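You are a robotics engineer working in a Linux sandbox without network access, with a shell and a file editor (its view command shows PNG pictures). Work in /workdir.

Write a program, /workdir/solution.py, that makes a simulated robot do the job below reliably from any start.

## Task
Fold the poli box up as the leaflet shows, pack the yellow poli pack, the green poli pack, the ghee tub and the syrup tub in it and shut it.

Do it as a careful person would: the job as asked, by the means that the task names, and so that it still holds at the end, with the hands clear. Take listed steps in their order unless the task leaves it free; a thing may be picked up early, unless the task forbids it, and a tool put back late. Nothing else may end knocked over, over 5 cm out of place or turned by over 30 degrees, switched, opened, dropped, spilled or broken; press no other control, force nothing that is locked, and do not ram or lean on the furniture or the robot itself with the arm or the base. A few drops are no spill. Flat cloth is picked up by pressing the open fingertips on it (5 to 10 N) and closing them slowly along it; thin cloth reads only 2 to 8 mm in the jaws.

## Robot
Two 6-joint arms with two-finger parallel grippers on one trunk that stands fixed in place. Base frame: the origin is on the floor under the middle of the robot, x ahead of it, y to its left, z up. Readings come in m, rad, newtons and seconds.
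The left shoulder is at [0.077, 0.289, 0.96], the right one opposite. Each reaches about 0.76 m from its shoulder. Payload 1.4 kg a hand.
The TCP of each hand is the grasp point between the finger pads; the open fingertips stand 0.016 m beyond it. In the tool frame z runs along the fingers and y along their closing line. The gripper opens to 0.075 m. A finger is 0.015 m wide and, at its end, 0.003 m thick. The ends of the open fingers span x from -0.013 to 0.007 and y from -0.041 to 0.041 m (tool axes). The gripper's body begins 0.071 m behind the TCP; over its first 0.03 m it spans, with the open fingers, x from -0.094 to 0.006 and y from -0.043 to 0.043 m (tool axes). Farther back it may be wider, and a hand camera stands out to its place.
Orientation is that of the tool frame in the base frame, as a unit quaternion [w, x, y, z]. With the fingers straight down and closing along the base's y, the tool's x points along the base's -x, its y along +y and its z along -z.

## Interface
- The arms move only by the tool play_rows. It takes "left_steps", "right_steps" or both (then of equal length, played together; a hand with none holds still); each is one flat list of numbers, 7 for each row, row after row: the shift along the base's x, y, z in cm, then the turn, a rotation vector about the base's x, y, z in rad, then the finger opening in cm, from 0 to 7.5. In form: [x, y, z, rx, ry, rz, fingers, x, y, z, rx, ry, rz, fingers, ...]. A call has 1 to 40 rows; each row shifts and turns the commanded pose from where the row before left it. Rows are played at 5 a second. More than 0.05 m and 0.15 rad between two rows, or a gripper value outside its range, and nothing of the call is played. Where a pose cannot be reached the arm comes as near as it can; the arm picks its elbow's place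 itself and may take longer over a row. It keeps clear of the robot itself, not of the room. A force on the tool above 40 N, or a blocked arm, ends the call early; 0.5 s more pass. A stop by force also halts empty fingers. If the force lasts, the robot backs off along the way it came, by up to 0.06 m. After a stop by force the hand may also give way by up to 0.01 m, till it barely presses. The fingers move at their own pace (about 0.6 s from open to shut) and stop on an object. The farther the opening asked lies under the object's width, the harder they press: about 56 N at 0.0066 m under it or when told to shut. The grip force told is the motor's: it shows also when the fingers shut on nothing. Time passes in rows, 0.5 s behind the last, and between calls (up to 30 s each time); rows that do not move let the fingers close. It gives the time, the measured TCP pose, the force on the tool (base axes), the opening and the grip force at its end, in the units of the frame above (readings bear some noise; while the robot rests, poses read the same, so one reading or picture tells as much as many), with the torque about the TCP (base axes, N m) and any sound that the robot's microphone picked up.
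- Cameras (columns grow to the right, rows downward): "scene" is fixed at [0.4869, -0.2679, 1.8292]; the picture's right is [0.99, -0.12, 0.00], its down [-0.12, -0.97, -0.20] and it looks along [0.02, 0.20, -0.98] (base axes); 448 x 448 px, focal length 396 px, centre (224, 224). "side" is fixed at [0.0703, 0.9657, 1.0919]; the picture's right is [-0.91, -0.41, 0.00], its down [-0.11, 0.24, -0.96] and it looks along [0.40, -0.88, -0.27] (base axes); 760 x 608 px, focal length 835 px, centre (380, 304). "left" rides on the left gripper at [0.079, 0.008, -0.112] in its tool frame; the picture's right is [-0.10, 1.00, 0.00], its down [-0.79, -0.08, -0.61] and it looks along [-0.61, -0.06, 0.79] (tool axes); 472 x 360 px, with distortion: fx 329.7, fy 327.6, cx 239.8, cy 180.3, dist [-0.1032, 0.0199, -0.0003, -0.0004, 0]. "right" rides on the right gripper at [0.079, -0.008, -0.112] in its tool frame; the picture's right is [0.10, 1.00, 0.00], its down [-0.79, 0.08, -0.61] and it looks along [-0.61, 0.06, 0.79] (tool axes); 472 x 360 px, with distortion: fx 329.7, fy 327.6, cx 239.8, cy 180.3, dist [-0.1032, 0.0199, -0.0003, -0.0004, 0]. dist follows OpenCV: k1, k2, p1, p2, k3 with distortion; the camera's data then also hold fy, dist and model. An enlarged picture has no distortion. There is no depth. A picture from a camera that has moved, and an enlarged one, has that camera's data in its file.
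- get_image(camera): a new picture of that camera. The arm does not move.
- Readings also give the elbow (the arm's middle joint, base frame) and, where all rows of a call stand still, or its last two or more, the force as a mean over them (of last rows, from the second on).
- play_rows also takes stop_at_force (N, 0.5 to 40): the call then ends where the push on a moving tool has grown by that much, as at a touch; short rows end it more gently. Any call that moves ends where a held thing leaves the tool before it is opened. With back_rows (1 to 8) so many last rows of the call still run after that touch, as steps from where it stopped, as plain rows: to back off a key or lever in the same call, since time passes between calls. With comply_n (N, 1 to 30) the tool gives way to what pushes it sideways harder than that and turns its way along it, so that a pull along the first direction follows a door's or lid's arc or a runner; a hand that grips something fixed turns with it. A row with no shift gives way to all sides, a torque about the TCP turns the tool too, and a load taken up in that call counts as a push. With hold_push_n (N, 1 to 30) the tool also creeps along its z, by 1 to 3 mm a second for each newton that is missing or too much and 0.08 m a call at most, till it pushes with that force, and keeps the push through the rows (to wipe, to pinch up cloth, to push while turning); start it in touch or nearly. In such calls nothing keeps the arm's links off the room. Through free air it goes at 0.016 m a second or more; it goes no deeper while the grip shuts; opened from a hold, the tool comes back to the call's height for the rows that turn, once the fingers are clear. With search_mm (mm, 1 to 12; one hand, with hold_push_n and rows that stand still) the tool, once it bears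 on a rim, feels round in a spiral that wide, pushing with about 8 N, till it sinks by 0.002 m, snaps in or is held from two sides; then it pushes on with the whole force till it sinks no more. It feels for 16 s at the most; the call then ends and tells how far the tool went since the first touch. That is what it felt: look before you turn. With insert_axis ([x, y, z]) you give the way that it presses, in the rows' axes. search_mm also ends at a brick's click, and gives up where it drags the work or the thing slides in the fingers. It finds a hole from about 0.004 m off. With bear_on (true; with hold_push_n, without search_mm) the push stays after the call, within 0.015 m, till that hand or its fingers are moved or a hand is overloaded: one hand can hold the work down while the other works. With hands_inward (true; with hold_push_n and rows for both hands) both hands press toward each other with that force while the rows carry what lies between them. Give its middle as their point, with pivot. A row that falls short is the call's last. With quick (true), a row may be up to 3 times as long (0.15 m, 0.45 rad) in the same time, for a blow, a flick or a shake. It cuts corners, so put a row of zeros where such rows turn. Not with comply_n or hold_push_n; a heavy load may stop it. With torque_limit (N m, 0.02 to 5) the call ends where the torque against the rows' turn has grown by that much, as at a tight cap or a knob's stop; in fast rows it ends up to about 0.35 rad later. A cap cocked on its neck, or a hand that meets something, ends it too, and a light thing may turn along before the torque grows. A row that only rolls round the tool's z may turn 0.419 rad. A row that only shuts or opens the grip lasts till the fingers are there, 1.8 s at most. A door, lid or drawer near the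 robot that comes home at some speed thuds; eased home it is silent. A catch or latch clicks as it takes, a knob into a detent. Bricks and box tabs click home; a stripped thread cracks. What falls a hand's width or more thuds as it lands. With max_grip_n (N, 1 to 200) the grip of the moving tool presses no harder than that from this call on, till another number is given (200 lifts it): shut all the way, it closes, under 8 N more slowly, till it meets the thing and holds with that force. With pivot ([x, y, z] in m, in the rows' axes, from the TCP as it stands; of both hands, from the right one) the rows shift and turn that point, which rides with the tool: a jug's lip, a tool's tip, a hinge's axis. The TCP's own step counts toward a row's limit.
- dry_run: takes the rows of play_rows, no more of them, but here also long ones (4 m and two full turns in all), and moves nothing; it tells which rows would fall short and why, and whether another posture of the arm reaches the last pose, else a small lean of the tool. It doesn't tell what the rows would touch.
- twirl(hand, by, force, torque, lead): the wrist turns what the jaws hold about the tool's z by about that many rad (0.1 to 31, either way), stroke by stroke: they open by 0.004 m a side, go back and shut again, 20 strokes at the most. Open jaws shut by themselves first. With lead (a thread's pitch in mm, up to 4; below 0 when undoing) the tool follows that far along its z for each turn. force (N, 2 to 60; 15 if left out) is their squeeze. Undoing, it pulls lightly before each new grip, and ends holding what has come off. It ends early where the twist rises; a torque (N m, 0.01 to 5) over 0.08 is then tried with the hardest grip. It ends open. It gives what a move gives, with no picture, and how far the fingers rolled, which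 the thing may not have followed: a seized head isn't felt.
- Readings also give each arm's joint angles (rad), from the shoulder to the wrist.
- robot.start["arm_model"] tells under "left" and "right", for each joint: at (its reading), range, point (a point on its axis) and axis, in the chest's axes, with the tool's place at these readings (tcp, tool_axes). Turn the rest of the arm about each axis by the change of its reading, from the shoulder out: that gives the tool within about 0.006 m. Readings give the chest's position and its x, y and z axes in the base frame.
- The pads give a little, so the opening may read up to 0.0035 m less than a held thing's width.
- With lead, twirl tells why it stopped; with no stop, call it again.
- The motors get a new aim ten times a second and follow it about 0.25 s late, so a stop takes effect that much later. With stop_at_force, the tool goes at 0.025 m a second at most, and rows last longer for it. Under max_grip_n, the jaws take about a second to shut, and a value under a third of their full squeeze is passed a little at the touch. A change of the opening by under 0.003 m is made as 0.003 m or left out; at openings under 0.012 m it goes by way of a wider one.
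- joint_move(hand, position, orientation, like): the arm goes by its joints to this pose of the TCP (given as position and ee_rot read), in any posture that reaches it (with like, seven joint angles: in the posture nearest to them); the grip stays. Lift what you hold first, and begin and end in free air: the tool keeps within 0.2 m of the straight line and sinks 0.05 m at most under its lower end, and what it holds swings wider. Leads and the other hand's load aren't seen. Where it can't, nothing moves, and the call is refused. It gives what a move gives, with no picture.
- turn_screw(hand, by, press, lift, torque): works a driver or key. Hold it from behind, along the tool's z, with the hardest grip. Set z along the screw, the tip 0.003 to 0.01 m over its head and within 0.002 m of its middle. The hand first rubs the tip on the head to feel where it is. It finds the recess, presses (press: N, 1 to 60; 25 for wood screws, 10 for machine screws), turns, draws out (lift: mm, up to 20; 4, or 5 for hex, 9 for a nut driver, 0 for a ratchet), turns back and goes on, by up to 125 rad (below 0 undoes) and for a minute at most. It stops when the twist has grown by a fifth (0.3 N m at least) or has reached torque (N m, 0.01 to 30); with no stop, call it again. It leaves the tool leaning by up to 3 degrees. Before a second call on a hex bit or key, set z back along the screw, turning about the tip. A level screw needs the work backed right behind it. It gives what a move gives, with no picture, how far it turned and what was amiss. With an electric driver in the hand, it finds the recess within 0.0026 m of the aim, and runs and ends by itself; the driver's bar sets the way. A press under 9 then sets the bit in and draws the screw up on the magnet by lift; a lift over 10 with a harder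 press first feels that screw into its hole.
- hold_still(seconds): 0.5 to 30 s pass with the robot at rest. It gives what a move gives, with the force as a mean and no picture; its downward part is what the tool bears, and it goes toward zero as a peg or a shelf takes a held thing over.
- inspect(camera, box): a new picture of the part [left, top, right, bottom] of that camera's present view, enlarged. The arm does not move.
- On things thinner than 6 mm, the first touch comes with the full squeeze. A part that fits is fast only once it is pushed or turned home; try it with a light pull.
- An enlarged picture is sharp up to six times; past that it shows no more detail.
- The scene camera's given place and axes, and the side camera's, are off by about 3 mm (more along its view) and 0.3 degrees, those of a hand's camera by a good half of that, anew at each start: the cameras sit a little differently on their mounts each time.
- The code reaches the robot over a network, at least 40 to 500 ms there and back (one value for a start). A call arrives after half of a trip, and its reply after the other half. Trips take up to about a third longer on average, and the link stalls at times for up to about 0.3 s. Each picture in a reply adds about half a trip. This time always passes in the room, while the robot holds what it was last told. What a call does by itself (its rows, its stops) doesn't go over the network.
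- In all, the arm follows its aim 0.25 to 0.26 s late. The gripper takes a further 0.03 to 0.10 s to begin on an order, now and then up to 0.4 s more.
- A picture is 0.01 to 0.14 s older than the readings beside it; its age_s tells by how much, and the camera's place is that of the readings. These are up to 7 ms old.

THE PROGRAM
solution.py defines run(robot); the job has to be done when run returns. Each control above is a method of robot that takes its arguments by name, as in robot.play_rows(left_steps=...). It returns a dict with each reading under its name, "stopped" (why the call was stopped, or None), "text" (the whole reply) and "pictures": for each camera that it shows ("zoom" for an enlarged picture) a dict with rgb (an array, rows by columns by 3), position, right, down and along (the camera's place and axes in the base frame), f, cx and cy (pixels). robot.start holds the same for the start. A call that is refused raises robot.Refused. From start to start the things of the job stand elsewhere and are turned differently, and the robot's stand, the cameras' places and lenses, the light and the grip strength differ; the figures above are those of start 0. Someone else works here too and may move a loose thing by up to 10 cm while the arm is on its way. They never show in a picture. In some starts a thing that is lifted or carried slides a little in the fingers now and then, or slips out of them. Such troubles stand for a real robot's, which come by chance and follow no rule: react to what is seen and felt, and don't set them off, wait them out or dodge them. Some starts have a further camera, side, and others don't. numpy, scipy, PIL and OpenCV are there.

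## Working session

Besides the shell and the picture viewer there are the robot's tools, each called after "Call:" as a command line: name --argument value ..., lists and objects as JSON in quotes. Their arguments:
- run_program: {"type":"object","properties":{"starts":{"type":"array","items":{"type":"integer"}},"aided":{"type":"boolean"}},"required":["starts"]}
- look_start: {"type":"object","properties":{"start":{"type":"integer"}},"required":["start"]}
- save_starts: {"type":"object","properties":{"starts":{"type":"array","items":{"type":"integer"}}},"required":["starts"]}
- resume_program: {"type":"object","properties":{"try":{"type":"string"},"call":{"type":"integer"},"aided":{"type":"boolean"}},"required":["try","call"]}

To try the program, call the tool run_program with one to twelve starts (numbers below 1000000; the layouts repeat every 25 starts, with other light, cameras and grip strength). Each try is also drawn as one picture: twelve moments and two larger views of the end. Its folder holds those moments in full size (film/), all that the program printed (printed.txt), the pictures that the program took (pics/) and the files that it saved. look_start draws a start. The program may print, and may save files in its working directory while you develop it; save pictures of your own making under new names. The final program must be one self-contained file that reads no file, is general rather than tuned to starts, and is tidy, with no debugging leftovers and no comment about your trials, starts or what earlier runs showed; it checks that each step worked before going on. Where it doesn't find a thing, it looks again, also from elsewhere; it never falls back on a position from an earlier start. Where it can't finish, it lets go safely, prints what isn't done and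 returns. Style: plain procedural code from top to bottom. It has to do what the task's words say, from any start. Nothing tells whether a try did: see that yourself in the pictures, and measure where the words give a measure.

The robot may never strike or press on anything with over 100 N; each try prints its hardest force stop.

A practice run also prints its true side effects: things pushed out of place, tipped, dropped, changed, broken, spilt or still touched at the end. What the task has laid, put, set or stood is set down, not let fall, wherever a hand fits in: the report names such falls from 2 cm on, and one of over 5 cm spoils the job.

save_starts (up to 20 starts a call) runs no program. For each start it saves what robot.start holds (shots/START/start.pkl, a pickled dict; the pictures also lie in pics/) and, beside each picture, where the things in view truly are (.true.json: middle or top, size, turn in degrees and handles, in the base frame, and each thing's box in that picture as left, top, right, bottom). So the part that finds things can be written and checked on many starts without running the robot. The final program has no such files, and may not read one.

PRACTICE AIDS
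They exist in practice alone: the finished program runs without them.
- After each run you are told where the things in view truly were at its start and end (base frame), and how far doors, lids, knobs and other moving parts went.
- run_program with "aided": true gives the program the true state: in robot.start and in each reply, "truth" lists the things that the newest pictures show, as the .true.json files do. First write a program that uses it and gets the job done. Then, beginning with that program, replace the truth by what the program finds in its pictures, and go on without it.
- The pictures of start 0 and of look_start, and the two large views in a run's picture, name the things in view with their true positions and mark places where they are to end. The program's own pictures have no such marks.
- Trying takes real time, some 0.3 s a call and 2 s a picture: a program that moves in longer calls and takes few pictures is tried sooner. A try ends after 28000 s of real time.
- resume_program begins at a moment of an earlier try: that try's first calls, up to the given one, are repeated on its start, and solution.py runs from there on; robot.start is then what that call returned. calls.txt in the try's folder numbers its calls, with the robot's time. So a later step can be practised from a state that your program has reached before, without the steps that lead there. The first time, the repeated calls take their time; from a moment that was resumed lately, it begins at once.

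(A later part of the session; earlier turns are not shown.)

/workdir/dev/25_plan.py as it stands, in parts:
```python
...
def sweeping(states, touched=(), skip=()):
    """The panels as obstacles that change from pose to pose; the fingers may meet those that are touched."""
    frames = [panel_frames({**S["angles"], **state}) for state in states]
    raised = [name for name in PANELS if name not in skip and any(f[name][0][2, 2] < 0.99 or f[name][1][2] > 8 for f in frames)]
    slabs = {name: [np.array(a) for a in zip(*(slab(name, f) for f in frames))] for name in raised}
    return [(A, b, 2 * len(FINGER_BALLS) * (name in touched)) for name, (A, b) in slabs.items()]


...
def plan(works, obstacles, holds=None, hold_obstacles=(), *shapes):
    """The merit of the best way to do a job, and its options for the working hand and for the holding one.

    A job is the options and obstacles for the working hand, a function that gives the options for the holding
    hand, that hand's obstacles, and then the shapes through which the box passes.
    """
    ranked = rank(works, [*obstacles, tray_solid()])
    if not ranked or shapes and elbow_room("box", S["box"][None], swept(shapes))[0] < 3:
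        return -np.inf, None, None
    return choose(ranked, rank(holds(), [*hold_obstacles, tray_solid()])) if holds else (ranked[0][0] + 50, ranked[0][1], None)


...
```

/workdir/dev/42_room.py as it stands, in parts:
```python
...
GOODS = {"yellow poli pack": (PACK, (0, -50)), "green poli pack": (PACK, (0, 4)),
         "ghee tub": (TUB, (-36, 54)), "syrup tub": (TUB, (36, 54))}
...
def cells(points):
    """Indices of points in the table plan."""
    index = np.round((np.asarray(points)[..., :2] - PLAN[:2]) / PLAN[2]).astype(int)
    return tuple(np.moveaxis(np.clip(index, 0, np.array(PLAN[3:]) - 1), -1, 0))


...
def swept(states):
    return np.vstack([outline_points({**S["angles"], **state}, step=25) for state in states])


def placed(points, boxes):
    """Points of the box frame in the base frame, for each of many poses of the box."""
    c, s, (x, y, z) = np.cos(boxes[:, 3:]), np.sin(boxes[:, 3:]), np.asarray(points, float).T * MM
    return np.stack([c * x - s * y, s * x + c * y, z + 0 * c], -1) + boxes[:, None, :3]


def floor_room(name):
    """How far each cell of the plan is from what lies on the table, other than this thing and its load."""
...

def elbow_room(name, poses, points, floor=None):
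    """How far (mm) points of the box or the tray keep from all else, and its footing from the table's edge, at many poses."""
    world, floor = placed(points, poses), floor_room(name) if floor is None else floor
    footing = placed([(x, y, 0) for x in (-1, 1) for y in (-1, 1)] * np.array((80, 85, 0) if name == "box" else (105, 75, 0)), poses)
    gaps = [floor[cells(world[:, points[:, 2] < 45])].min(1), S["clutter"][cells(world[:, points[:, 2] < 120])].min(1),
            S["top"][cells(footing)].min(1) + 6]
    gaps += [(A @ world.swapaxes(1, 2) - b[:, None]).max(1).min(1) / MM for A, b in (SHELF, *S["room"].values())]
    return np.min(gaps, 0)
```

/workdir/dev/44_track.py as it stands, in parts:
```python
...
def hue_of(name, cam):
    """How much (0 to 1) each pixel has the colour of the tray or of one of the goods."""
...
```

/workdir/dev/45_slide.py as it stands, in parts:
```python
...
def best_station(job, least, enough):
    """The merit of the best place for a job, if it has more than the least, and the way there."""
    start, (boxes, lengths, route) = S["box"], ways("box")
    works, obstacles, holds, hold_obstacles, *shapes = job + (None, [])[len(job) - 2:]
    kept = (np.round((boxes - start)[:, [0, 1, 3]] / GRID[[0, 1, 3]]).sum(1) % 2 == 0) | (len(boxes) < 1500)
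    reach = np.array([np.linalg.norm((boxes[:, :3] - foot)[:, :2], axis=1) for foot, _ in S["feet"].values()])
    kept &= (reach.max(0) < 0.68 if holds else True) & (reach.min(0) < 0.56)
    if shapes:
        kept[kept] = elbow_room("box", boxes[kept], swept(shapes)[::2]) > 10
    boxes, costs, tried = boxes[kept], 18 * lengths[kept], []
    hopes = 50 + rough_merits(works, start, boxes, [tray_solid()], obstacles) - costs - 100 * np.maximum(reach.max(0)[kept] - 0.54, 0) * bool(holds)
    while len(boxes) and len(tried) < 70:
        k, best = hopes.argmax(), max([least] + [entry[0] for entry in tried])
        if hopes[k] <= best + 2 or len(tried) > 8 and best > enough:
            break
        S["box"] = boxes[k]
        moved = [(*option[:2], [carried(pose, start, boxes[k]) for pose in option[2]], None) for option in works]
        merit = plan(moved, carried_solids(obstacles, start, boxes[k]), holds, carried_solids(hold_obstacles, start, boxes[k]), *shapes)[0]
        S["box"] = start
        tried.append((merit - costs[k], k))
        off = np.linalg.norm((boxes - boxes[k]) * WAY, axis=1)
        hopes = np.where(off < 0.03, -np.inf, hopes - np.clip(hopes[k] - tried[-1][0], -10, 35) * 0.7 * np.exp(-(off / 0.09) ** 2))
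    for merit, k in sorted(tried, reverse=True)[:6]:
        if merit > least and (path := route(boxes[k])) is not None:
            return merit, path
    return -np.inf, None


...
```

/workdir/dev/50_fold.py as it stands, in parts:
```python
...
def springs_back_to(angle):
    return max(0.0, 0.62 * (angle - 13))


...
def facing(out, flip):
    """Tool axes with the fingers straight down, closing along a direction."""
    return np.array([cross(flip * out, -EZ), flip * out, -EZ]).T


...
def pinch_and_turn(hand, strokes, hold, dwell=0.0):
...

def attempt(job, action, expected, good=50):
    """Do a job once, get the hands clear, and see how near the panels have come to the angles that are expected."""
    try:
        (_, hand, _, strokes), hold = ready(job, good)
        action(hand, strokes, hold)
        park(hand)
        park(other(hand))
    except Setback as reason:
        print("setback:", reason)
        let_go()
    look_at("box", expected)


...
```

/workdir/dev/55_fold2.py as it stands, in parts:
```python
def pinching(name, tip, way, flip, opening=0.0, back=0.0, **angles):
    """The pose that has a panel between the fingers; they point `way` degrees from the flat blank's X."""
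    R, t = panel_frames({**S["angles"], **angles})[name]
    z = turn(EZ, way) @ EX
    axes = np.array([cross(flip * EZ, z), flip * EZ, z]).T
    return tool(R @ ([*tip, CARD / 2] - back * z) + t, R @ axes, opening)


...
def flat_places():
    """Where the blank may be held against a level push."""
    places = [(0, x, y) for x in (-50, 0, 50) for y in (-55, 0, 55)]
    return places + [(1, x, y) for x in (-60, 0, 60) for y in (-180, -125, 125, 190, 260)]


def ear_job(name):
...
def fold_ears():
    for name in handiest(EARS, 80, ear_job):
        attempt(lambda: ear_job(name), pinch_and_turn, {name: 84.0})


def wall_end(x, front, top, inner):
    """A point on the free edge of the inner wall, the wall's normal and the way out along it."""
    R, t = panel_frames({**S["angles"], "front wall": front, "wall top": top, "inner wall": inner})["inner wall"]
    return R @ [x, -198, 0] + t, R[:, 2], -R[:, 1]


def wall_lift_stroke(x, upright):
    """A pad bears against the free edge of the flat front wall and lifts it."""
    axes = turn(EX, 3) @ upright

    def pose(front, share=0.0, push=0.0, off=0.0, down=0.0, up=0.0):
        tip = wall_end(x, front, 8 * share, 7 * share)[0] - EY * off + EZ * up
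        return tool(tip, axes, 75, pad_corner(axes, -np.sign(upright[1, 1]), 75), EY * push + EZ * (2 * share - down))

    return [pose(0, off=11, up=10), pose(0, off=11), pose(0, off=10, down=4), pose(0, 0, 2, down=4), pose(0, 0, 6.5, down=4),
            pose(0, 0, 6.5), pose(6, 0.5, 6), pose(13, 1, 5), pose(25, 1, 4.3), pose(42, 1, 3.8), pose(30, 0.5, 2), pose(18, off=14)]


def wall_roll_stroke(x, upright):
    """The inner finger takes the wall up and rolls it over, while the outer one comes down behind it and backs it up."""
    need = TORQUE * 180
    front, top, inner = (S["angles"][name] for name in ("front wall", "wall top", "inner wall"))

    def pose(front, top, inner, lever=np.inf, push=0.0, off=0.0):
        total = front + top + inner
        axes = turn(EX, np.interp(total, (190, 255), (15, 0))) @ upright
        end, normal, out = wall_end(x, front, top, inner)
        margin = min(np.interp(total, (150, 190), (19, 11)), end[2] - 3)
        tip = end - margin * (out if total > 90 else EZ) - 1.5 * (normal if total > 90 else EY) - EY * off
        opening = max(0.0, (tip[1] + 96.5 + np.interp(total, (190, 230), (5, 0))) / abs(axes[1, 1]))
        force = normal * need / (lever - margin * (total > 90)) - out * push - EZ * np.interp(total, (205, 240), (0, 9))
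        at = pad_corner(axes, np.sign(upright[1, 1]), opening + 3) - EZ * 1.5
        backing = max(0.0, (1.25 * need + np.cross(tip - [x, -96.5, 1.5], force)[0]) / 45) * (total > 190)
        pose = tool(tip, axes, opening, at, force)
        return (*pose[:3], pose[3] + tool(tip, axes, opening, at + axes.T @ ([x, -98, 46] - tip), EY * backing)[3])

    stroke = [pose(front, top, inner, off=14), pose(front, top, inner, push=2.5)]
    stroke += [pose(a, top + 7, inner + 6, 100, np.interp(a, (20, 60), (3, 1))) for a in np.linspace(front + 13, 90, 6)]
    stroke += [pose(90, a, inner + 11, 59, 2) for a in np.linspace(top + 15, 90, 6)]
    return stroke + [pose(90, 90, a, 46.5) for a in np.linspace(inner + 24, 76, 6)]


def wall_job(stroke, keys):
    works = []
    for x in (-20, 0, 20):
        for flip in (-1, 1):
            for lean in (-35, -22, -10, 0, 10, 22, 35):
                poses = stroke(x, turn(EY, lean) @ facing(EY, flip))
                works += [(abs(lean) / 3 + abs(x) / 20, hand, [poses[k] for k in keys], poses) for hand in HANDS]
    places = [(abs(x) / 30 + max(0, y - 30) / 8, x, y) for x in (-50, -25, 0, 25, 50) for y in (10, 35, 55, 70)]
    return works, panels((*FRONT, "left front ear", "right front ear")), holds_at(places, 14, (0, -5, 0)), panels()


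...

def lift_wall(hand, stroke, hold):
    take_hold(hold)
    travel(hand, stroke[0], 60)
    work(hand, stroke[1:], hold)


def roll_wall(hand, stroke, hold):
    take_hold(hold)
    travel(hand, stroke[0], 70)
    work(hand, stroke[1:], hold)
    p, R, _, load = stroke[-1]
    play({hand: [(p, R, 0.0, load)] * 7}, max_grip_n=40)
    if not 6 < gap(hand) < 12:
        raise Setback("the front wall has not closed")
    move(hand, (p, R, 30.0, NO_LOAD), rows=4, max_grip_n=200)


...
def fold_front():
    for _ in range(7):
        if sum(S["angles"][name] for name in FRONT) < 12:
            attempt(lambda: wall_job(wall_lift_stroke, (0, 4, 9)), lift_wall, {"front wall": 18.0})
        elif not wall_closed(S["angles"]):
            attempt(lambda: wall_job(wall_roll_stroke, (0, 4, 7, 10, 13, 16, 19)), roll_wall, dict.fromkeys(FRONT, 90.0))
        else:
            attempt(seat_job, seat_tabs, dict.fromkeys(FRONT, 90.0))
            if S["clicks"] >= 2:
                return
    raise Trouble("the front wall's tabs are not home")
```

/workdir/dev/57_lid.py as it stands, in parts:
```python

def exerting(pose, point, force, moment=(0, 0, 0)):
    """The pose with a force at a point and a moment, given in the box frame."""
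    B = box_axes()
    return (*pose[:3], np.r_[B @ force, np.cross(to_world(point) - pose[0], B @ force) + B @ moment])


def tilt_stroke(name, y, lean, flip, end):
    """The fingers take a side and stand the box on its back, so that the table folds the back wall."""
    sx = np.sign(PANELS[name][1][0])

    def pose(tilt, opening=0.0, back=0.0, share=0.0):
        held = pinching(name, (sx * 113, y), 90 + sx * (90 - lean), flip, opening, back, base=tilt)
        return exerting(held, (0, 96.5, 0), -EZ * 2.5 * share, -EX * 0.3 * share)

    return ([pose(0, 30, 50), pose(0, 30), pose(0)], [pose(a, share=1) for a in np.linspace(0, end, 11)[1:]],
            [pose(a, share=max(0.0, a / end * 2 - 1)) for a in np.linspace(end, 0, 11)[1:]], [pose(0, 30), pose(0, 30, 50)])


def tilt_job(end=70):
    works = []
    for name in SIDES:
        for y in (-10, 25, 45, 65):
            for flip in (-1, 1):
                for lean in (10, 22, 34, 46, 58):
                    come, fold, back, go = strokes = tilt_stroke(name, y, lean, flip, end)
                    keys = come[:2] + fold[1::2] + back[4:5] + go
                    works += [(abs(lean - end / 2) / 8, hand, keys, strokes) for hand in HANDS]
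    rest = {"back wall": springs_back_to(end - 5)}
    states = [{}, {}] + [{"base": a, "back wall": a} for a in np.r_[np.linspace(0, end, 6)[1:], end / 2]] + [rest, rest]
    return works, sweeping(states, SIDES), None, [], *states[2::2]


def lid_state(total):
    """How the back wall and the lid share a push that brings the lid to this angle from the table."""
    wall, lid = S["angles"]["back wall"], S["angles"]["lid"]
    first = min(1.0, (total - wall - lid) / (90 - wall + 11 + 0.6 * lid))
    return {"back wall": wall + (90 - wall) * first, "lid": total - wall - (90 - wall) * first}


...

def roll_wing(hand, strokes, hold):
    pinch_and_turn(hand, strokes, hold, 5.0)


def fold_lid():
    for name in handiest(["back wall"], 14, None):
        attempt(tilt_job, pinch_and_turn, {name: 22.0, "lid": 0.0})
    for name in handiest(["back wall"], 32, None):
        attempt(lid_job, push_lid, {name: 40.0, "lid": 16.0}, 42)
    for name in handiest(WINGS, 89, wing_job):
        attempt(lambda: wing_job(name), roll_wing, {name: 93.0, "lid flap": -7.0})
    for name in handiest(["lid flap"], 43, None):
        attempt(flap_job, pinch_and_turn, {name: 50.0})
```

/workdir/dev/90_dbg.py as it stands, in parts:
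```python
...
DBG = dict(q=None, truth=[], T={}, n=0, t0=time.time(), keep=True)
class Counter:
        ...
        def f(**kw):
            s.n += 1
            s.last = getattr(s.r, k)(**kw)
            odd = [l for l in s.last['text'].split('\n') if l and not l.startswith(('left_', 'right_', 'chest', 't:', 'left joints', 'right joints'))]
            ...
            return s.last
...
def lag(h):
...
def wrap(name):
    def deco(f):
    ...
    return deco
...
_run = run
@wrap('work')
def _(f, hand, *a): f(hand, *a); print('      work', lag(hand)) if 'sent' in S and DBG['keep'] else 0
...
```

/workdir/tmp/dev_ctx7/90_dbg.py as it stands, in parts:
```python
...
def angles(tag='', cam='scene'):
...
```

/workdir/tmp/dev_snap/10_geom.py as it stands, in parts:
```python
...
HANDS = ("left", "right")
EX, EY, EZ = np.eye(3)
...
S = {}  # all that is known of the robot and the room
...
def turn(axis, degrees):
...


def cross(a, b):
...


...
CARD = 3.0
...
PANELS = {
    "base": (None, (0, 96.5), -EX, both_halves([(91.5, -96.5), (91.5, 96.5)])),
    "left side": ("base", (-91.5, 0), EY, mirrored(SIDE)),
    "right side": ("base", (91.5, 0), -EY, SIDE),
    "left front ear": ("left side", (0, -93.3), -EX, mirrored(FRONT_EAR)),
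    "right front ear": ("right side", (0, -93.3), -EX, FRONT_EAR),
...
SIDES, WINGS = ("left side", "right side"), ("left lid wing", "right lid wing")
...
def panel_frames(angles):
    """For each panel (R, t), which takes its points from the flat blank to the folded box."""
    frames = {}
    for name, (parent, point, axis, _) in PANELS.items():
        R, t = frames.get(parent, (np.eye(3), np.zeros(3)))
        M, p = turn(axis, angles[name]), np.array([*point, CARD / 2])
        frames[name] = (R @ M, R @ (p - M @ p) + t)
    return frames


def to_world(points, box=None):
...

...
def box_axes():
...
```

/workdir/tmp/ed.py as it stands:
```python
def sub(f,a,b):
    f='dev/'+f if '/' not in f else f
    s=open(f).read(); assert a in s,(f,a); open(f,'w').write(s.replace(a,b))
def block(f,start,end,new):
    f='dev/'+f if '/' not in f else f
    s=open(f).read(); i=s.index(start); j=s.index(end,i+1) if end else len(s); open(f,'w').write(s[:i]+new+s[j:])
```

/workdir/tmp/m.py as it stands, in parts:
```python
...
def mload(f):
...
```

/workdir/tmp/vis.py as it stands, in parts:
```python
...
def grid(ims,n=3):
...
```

```bash
cd /workdir; python3 - <<'E'
exec(open('tmp/ed.py').read())
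sub('10_geom.py','''        M, p = turn(axis, angles[name]), np.array([*point, CARD / 2])
''','''        M, p = turn(axis, angles[name]), np.array([*point, CARD / 2])
        p[1] *= -1 if name == "base" and angles[name] < 0 else 1  # the base tips over its back crease or its front one
''')
block('55_fold2.py','def wall_lift_stroke','def wall_roll_stroke','')
block('55_fold2.py','def wall_job','    places =','''def wall_job():
    works = []
    for x in (-20, 0, 20):
        for flip in (-1, 1):
            for lean in (-35, -22, -10, 0, 10, 22, 35):
                poses = wall_roll_stroke(x, turn(EY, lean) @ facing(EY, flip))
                works += [(abs(lean) / 3 + abs(x) / 20, hand, [poses[0], *poses[4::3]], poses) for hand in HANDS]
''')
block('55_fold2.py','def lift_wall','def roll_wall','')
sub('55_fold2.py','''attempt(lambda: wall_job(wall_lift_stroke, (0, 4, 9)), lift_wall, {"front wall": 18.0})''','''attempt(lambda: tilt_job("front wall", -55), pinch_and_turn, {"front wall": 20.0})''')
sub('55_fold2.py','''lambda: wall_job(wall_roll_stroke, (0, 4, 7, 10, 13, 16, 19))''','wall_job')
s=open('dev/57_lid.py').read(); i=s.index('def exerting'); j=s.index('def lid_state'); open('dev/57_lid.py','w').write(s[:i]+s[j:])
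sub('55_fold2.py','def wall_end','''def exerting(pose, point, force, moment=(0, 0, 0)):
    """The pose with a force at a point and a moment, given in the box frame."""
    B = box_axes()
    return (*pose[:3], np.r_[B @ force, cross(to_world(point) - pose[0], B @ force) + B @ moment])


def tilt_stroke(name, y, lean, flip, end):
    """The fingers take a side and tip the box on its back or its front, so that the table folds the wall there."""
    sx, sy = np.sign(PANELS[name][1][0]), np.sign(end)

    def pose(tilt, opening=0.0, back=0.0, share=0.0):
        held = pinching(name, (sx * 113, sy * y), 90 + sx * (90 - sy * lean), flip, opening, back, base=tilt)
        return exerting(held, (0, sy * 96.5, 0), -EZ * (3.5 - sy) * share, -EX * 0.3 * sy * share)

    return ([pose(0, 30, 50), pose(0, 30), pose(0)], [pose(a, share=1) for a in np.linspace(0, end, 11)[1:]],
            [pose(a, share=max(0.0, a / end * 2 - 1)) for a in np.linspace(end, 0, 11)[1:]], [pose(0, 30), pose(0, 30, 50)])


def tilt_job(wall, end):
    works = []
    for name in SIDES:
        for y in (-10, 25, 45, 65):
            for flip in (-1, 1):
                for lean in (0, 12, 24, 35, 46, 58):
                    come, fold, back, go = strokes = tilt_stroke(name, y, lean, flip, end)
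                    keys = come[:2] + fold[1::2] + back[4:5] + go
                    works += [(abs(lean - abs(end) / 2) / 8, hand, keys, strokes) for hand in HANDS]
    rest = {wall: springs_back_to(abs(end) - 5)}
    states = [{}, {}] + [{"base": a, wall: abs(a)} for a in np.r_[np.linspace(0, end, 6)[1:], end / 2]] + [rest, rest]
    return works, sweeping(states, SIDES), None, [], *states[2::2]


def wall_end''')
sub('57_lid.py','attempt(tilt_job, pinch','attempt(lambda: tilt_job(name, 70), pinch')
sub('42_room.py','''def elbow_room(name, poses, points, floor=None):
    """How far (mm) points of the box or the tray keep from all else, and its footing from the table's edge, at many poses."""
    world, floor = placed(points, poses), floor_room(name) if floor is None else floor
    footing = placed([(x, y, 0) for x in (-1, 1) for y in (-1, 1)] * np.array((80, 85, 0) if name == "box" else (105, 75, 0)), poses)
    gaps = [floor[cells(world[:, points[:, 2] < 45])].min(1), S["clutter"][cells(world[:, points[:, 2] < 120])].min(1),
            S["top"][cells(footing)].min(1) + 6]
''','''def footing(name, poses, shapes=()):
    """How well the table bears the box or the tray at many poses: 10 is safe. A tipped box bears on the wall that is down."""
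    def inside(*points):
        return S["top"][cells(placed([(*point, 0) for point in points], poses))].min(1)

    x, y = (80, 85) if name == "box" else (105, 75)
    margins = [inside((x, y), (x, -y), (-x, y), (-x, -y)) + 6, (inside((0, 80 * (name == "box"))) - 20) / 3]
    return np.min(margins + [inside((0, 185 * np.sign(shape["base"]))) / 2 for shape in shapes if "base" in shape], 0)


def elbow_room(name, poses, points, floor=None, shapes=()):
    """How far (mm) points of the box or the tray keep from all else, and no more than its footing, at many poses."""
    world, floor = placed(points, poses), floor_room(name) if floor is None else floor
    gaps = [floor[cells(world[:, points[:, 2] < 45])].min(1), S["clutter"][cells(world[:, points[:, 2] < 120])].min(1),
            footing(name, poses, shapes)]
''')
sub('25_plan.py','''    if not ranked or shapes and elbow_room("box", S["box"][None], swept(shapes))[0] < 3:''','''    if not ranked or (elbow_room("box", S["box"][None], swept(shapes), None, shapes) if shapes else footing("box", S["box"][None])) < 3:''')
sub('45_slide.py','swept(shapes)[::2]) > 10','swept(shapes)[::2], None, shapes) > 10')
sub('90_dbg.py',"@wrap('work')","""@wrap('move')
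def _(f, hand, *a, **k):
    if DBG['keep'] and sys._getframe(2).f_code.co_name == 'drag' and len(a) > 2 and a[0][3].any():
        f(hand, *a[:-2], **k); print('      drag', lag(hand)); a = a[-2:]
    f(hand, *a, **k)
@wrap('work')""")
sub('52_pry.py','''        attempt(lambda: ear_job(name), pinch_and_turn, {name: 84.0})''','''        attempt(lambda: ear_job(name), roll_and_hold, {name: 86.0})''')
block('57_lid.py','def roll_wing','def fold_lid','')
sub('57_lid.py','roll_wing','roll_and_hold')
sub('50_fold.py','def attempt','''def roll_and_hold(hand, strokes, hold):
    pinch_and_turn(hand, strokes, hold, 5.0)


def attempt''')
E
cat > tmp/t34.py <<'E'
exec(open('/workdir/tmp/m.py').read().split("if __name__")[0])
a=mload('runs/078_start7/m_38_YPP.pkz'); cam=a[1]; im=cam['rgb'][...,::-1].copy(); im[cam['hidden']]//=2
h=[cv2.cvtColor(np.uint8(np.nan_to_num(hue_of(n,cam)[0])*255),cv2.COLOR_GRAY2BGR) for n in GOODS]
grid([im,h[0],h[1]],3)
E
python3 tmp/t34.py
```

```text
Traceback (most recent call last):
  File "<stdin>", line 83, in <module>
  File "<string>", line 3, in sub
AssertionError: ('dev/52_pry.py', '        attempt(lambda: ear_job(name), pinch_and_turn, {name: 84.0})')
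```

View /workdir/tmp/a.png

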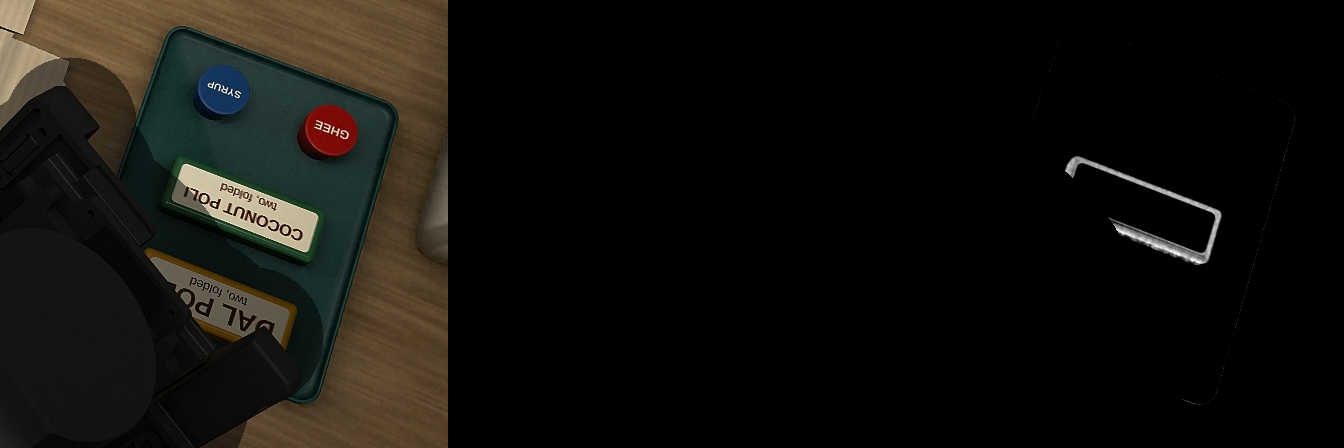

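```bash
cd /workdir; ls; wc -l dev/*
```

```text
__pycache__
dev
pics
runs
shots
solution.py
start0
tmp
   150 dev/10_geom.py
   212 dev/20_arm.py
   227 dev/25_plan.py
   135 dev/30_see.py
   150 dev/40_cal.py
   197 dev/42_room.py
   271 dev/44_track.py
   268 dev/45_slide.py
   113 dev/50_fold.py
    94 dev/52_pry.py
   158 dev/55_fold2.py
    99 dev/57_lid.py
   133 dev/60_pack.py
    98 dev/65_shut.py
    53 dev/70_run.py
   106 dev/90_dbg.py
    41 dev/base0.py
     3 dev/build.sh
    20 dev/kin.py
     2 dev/outline.py
  2530 total
```

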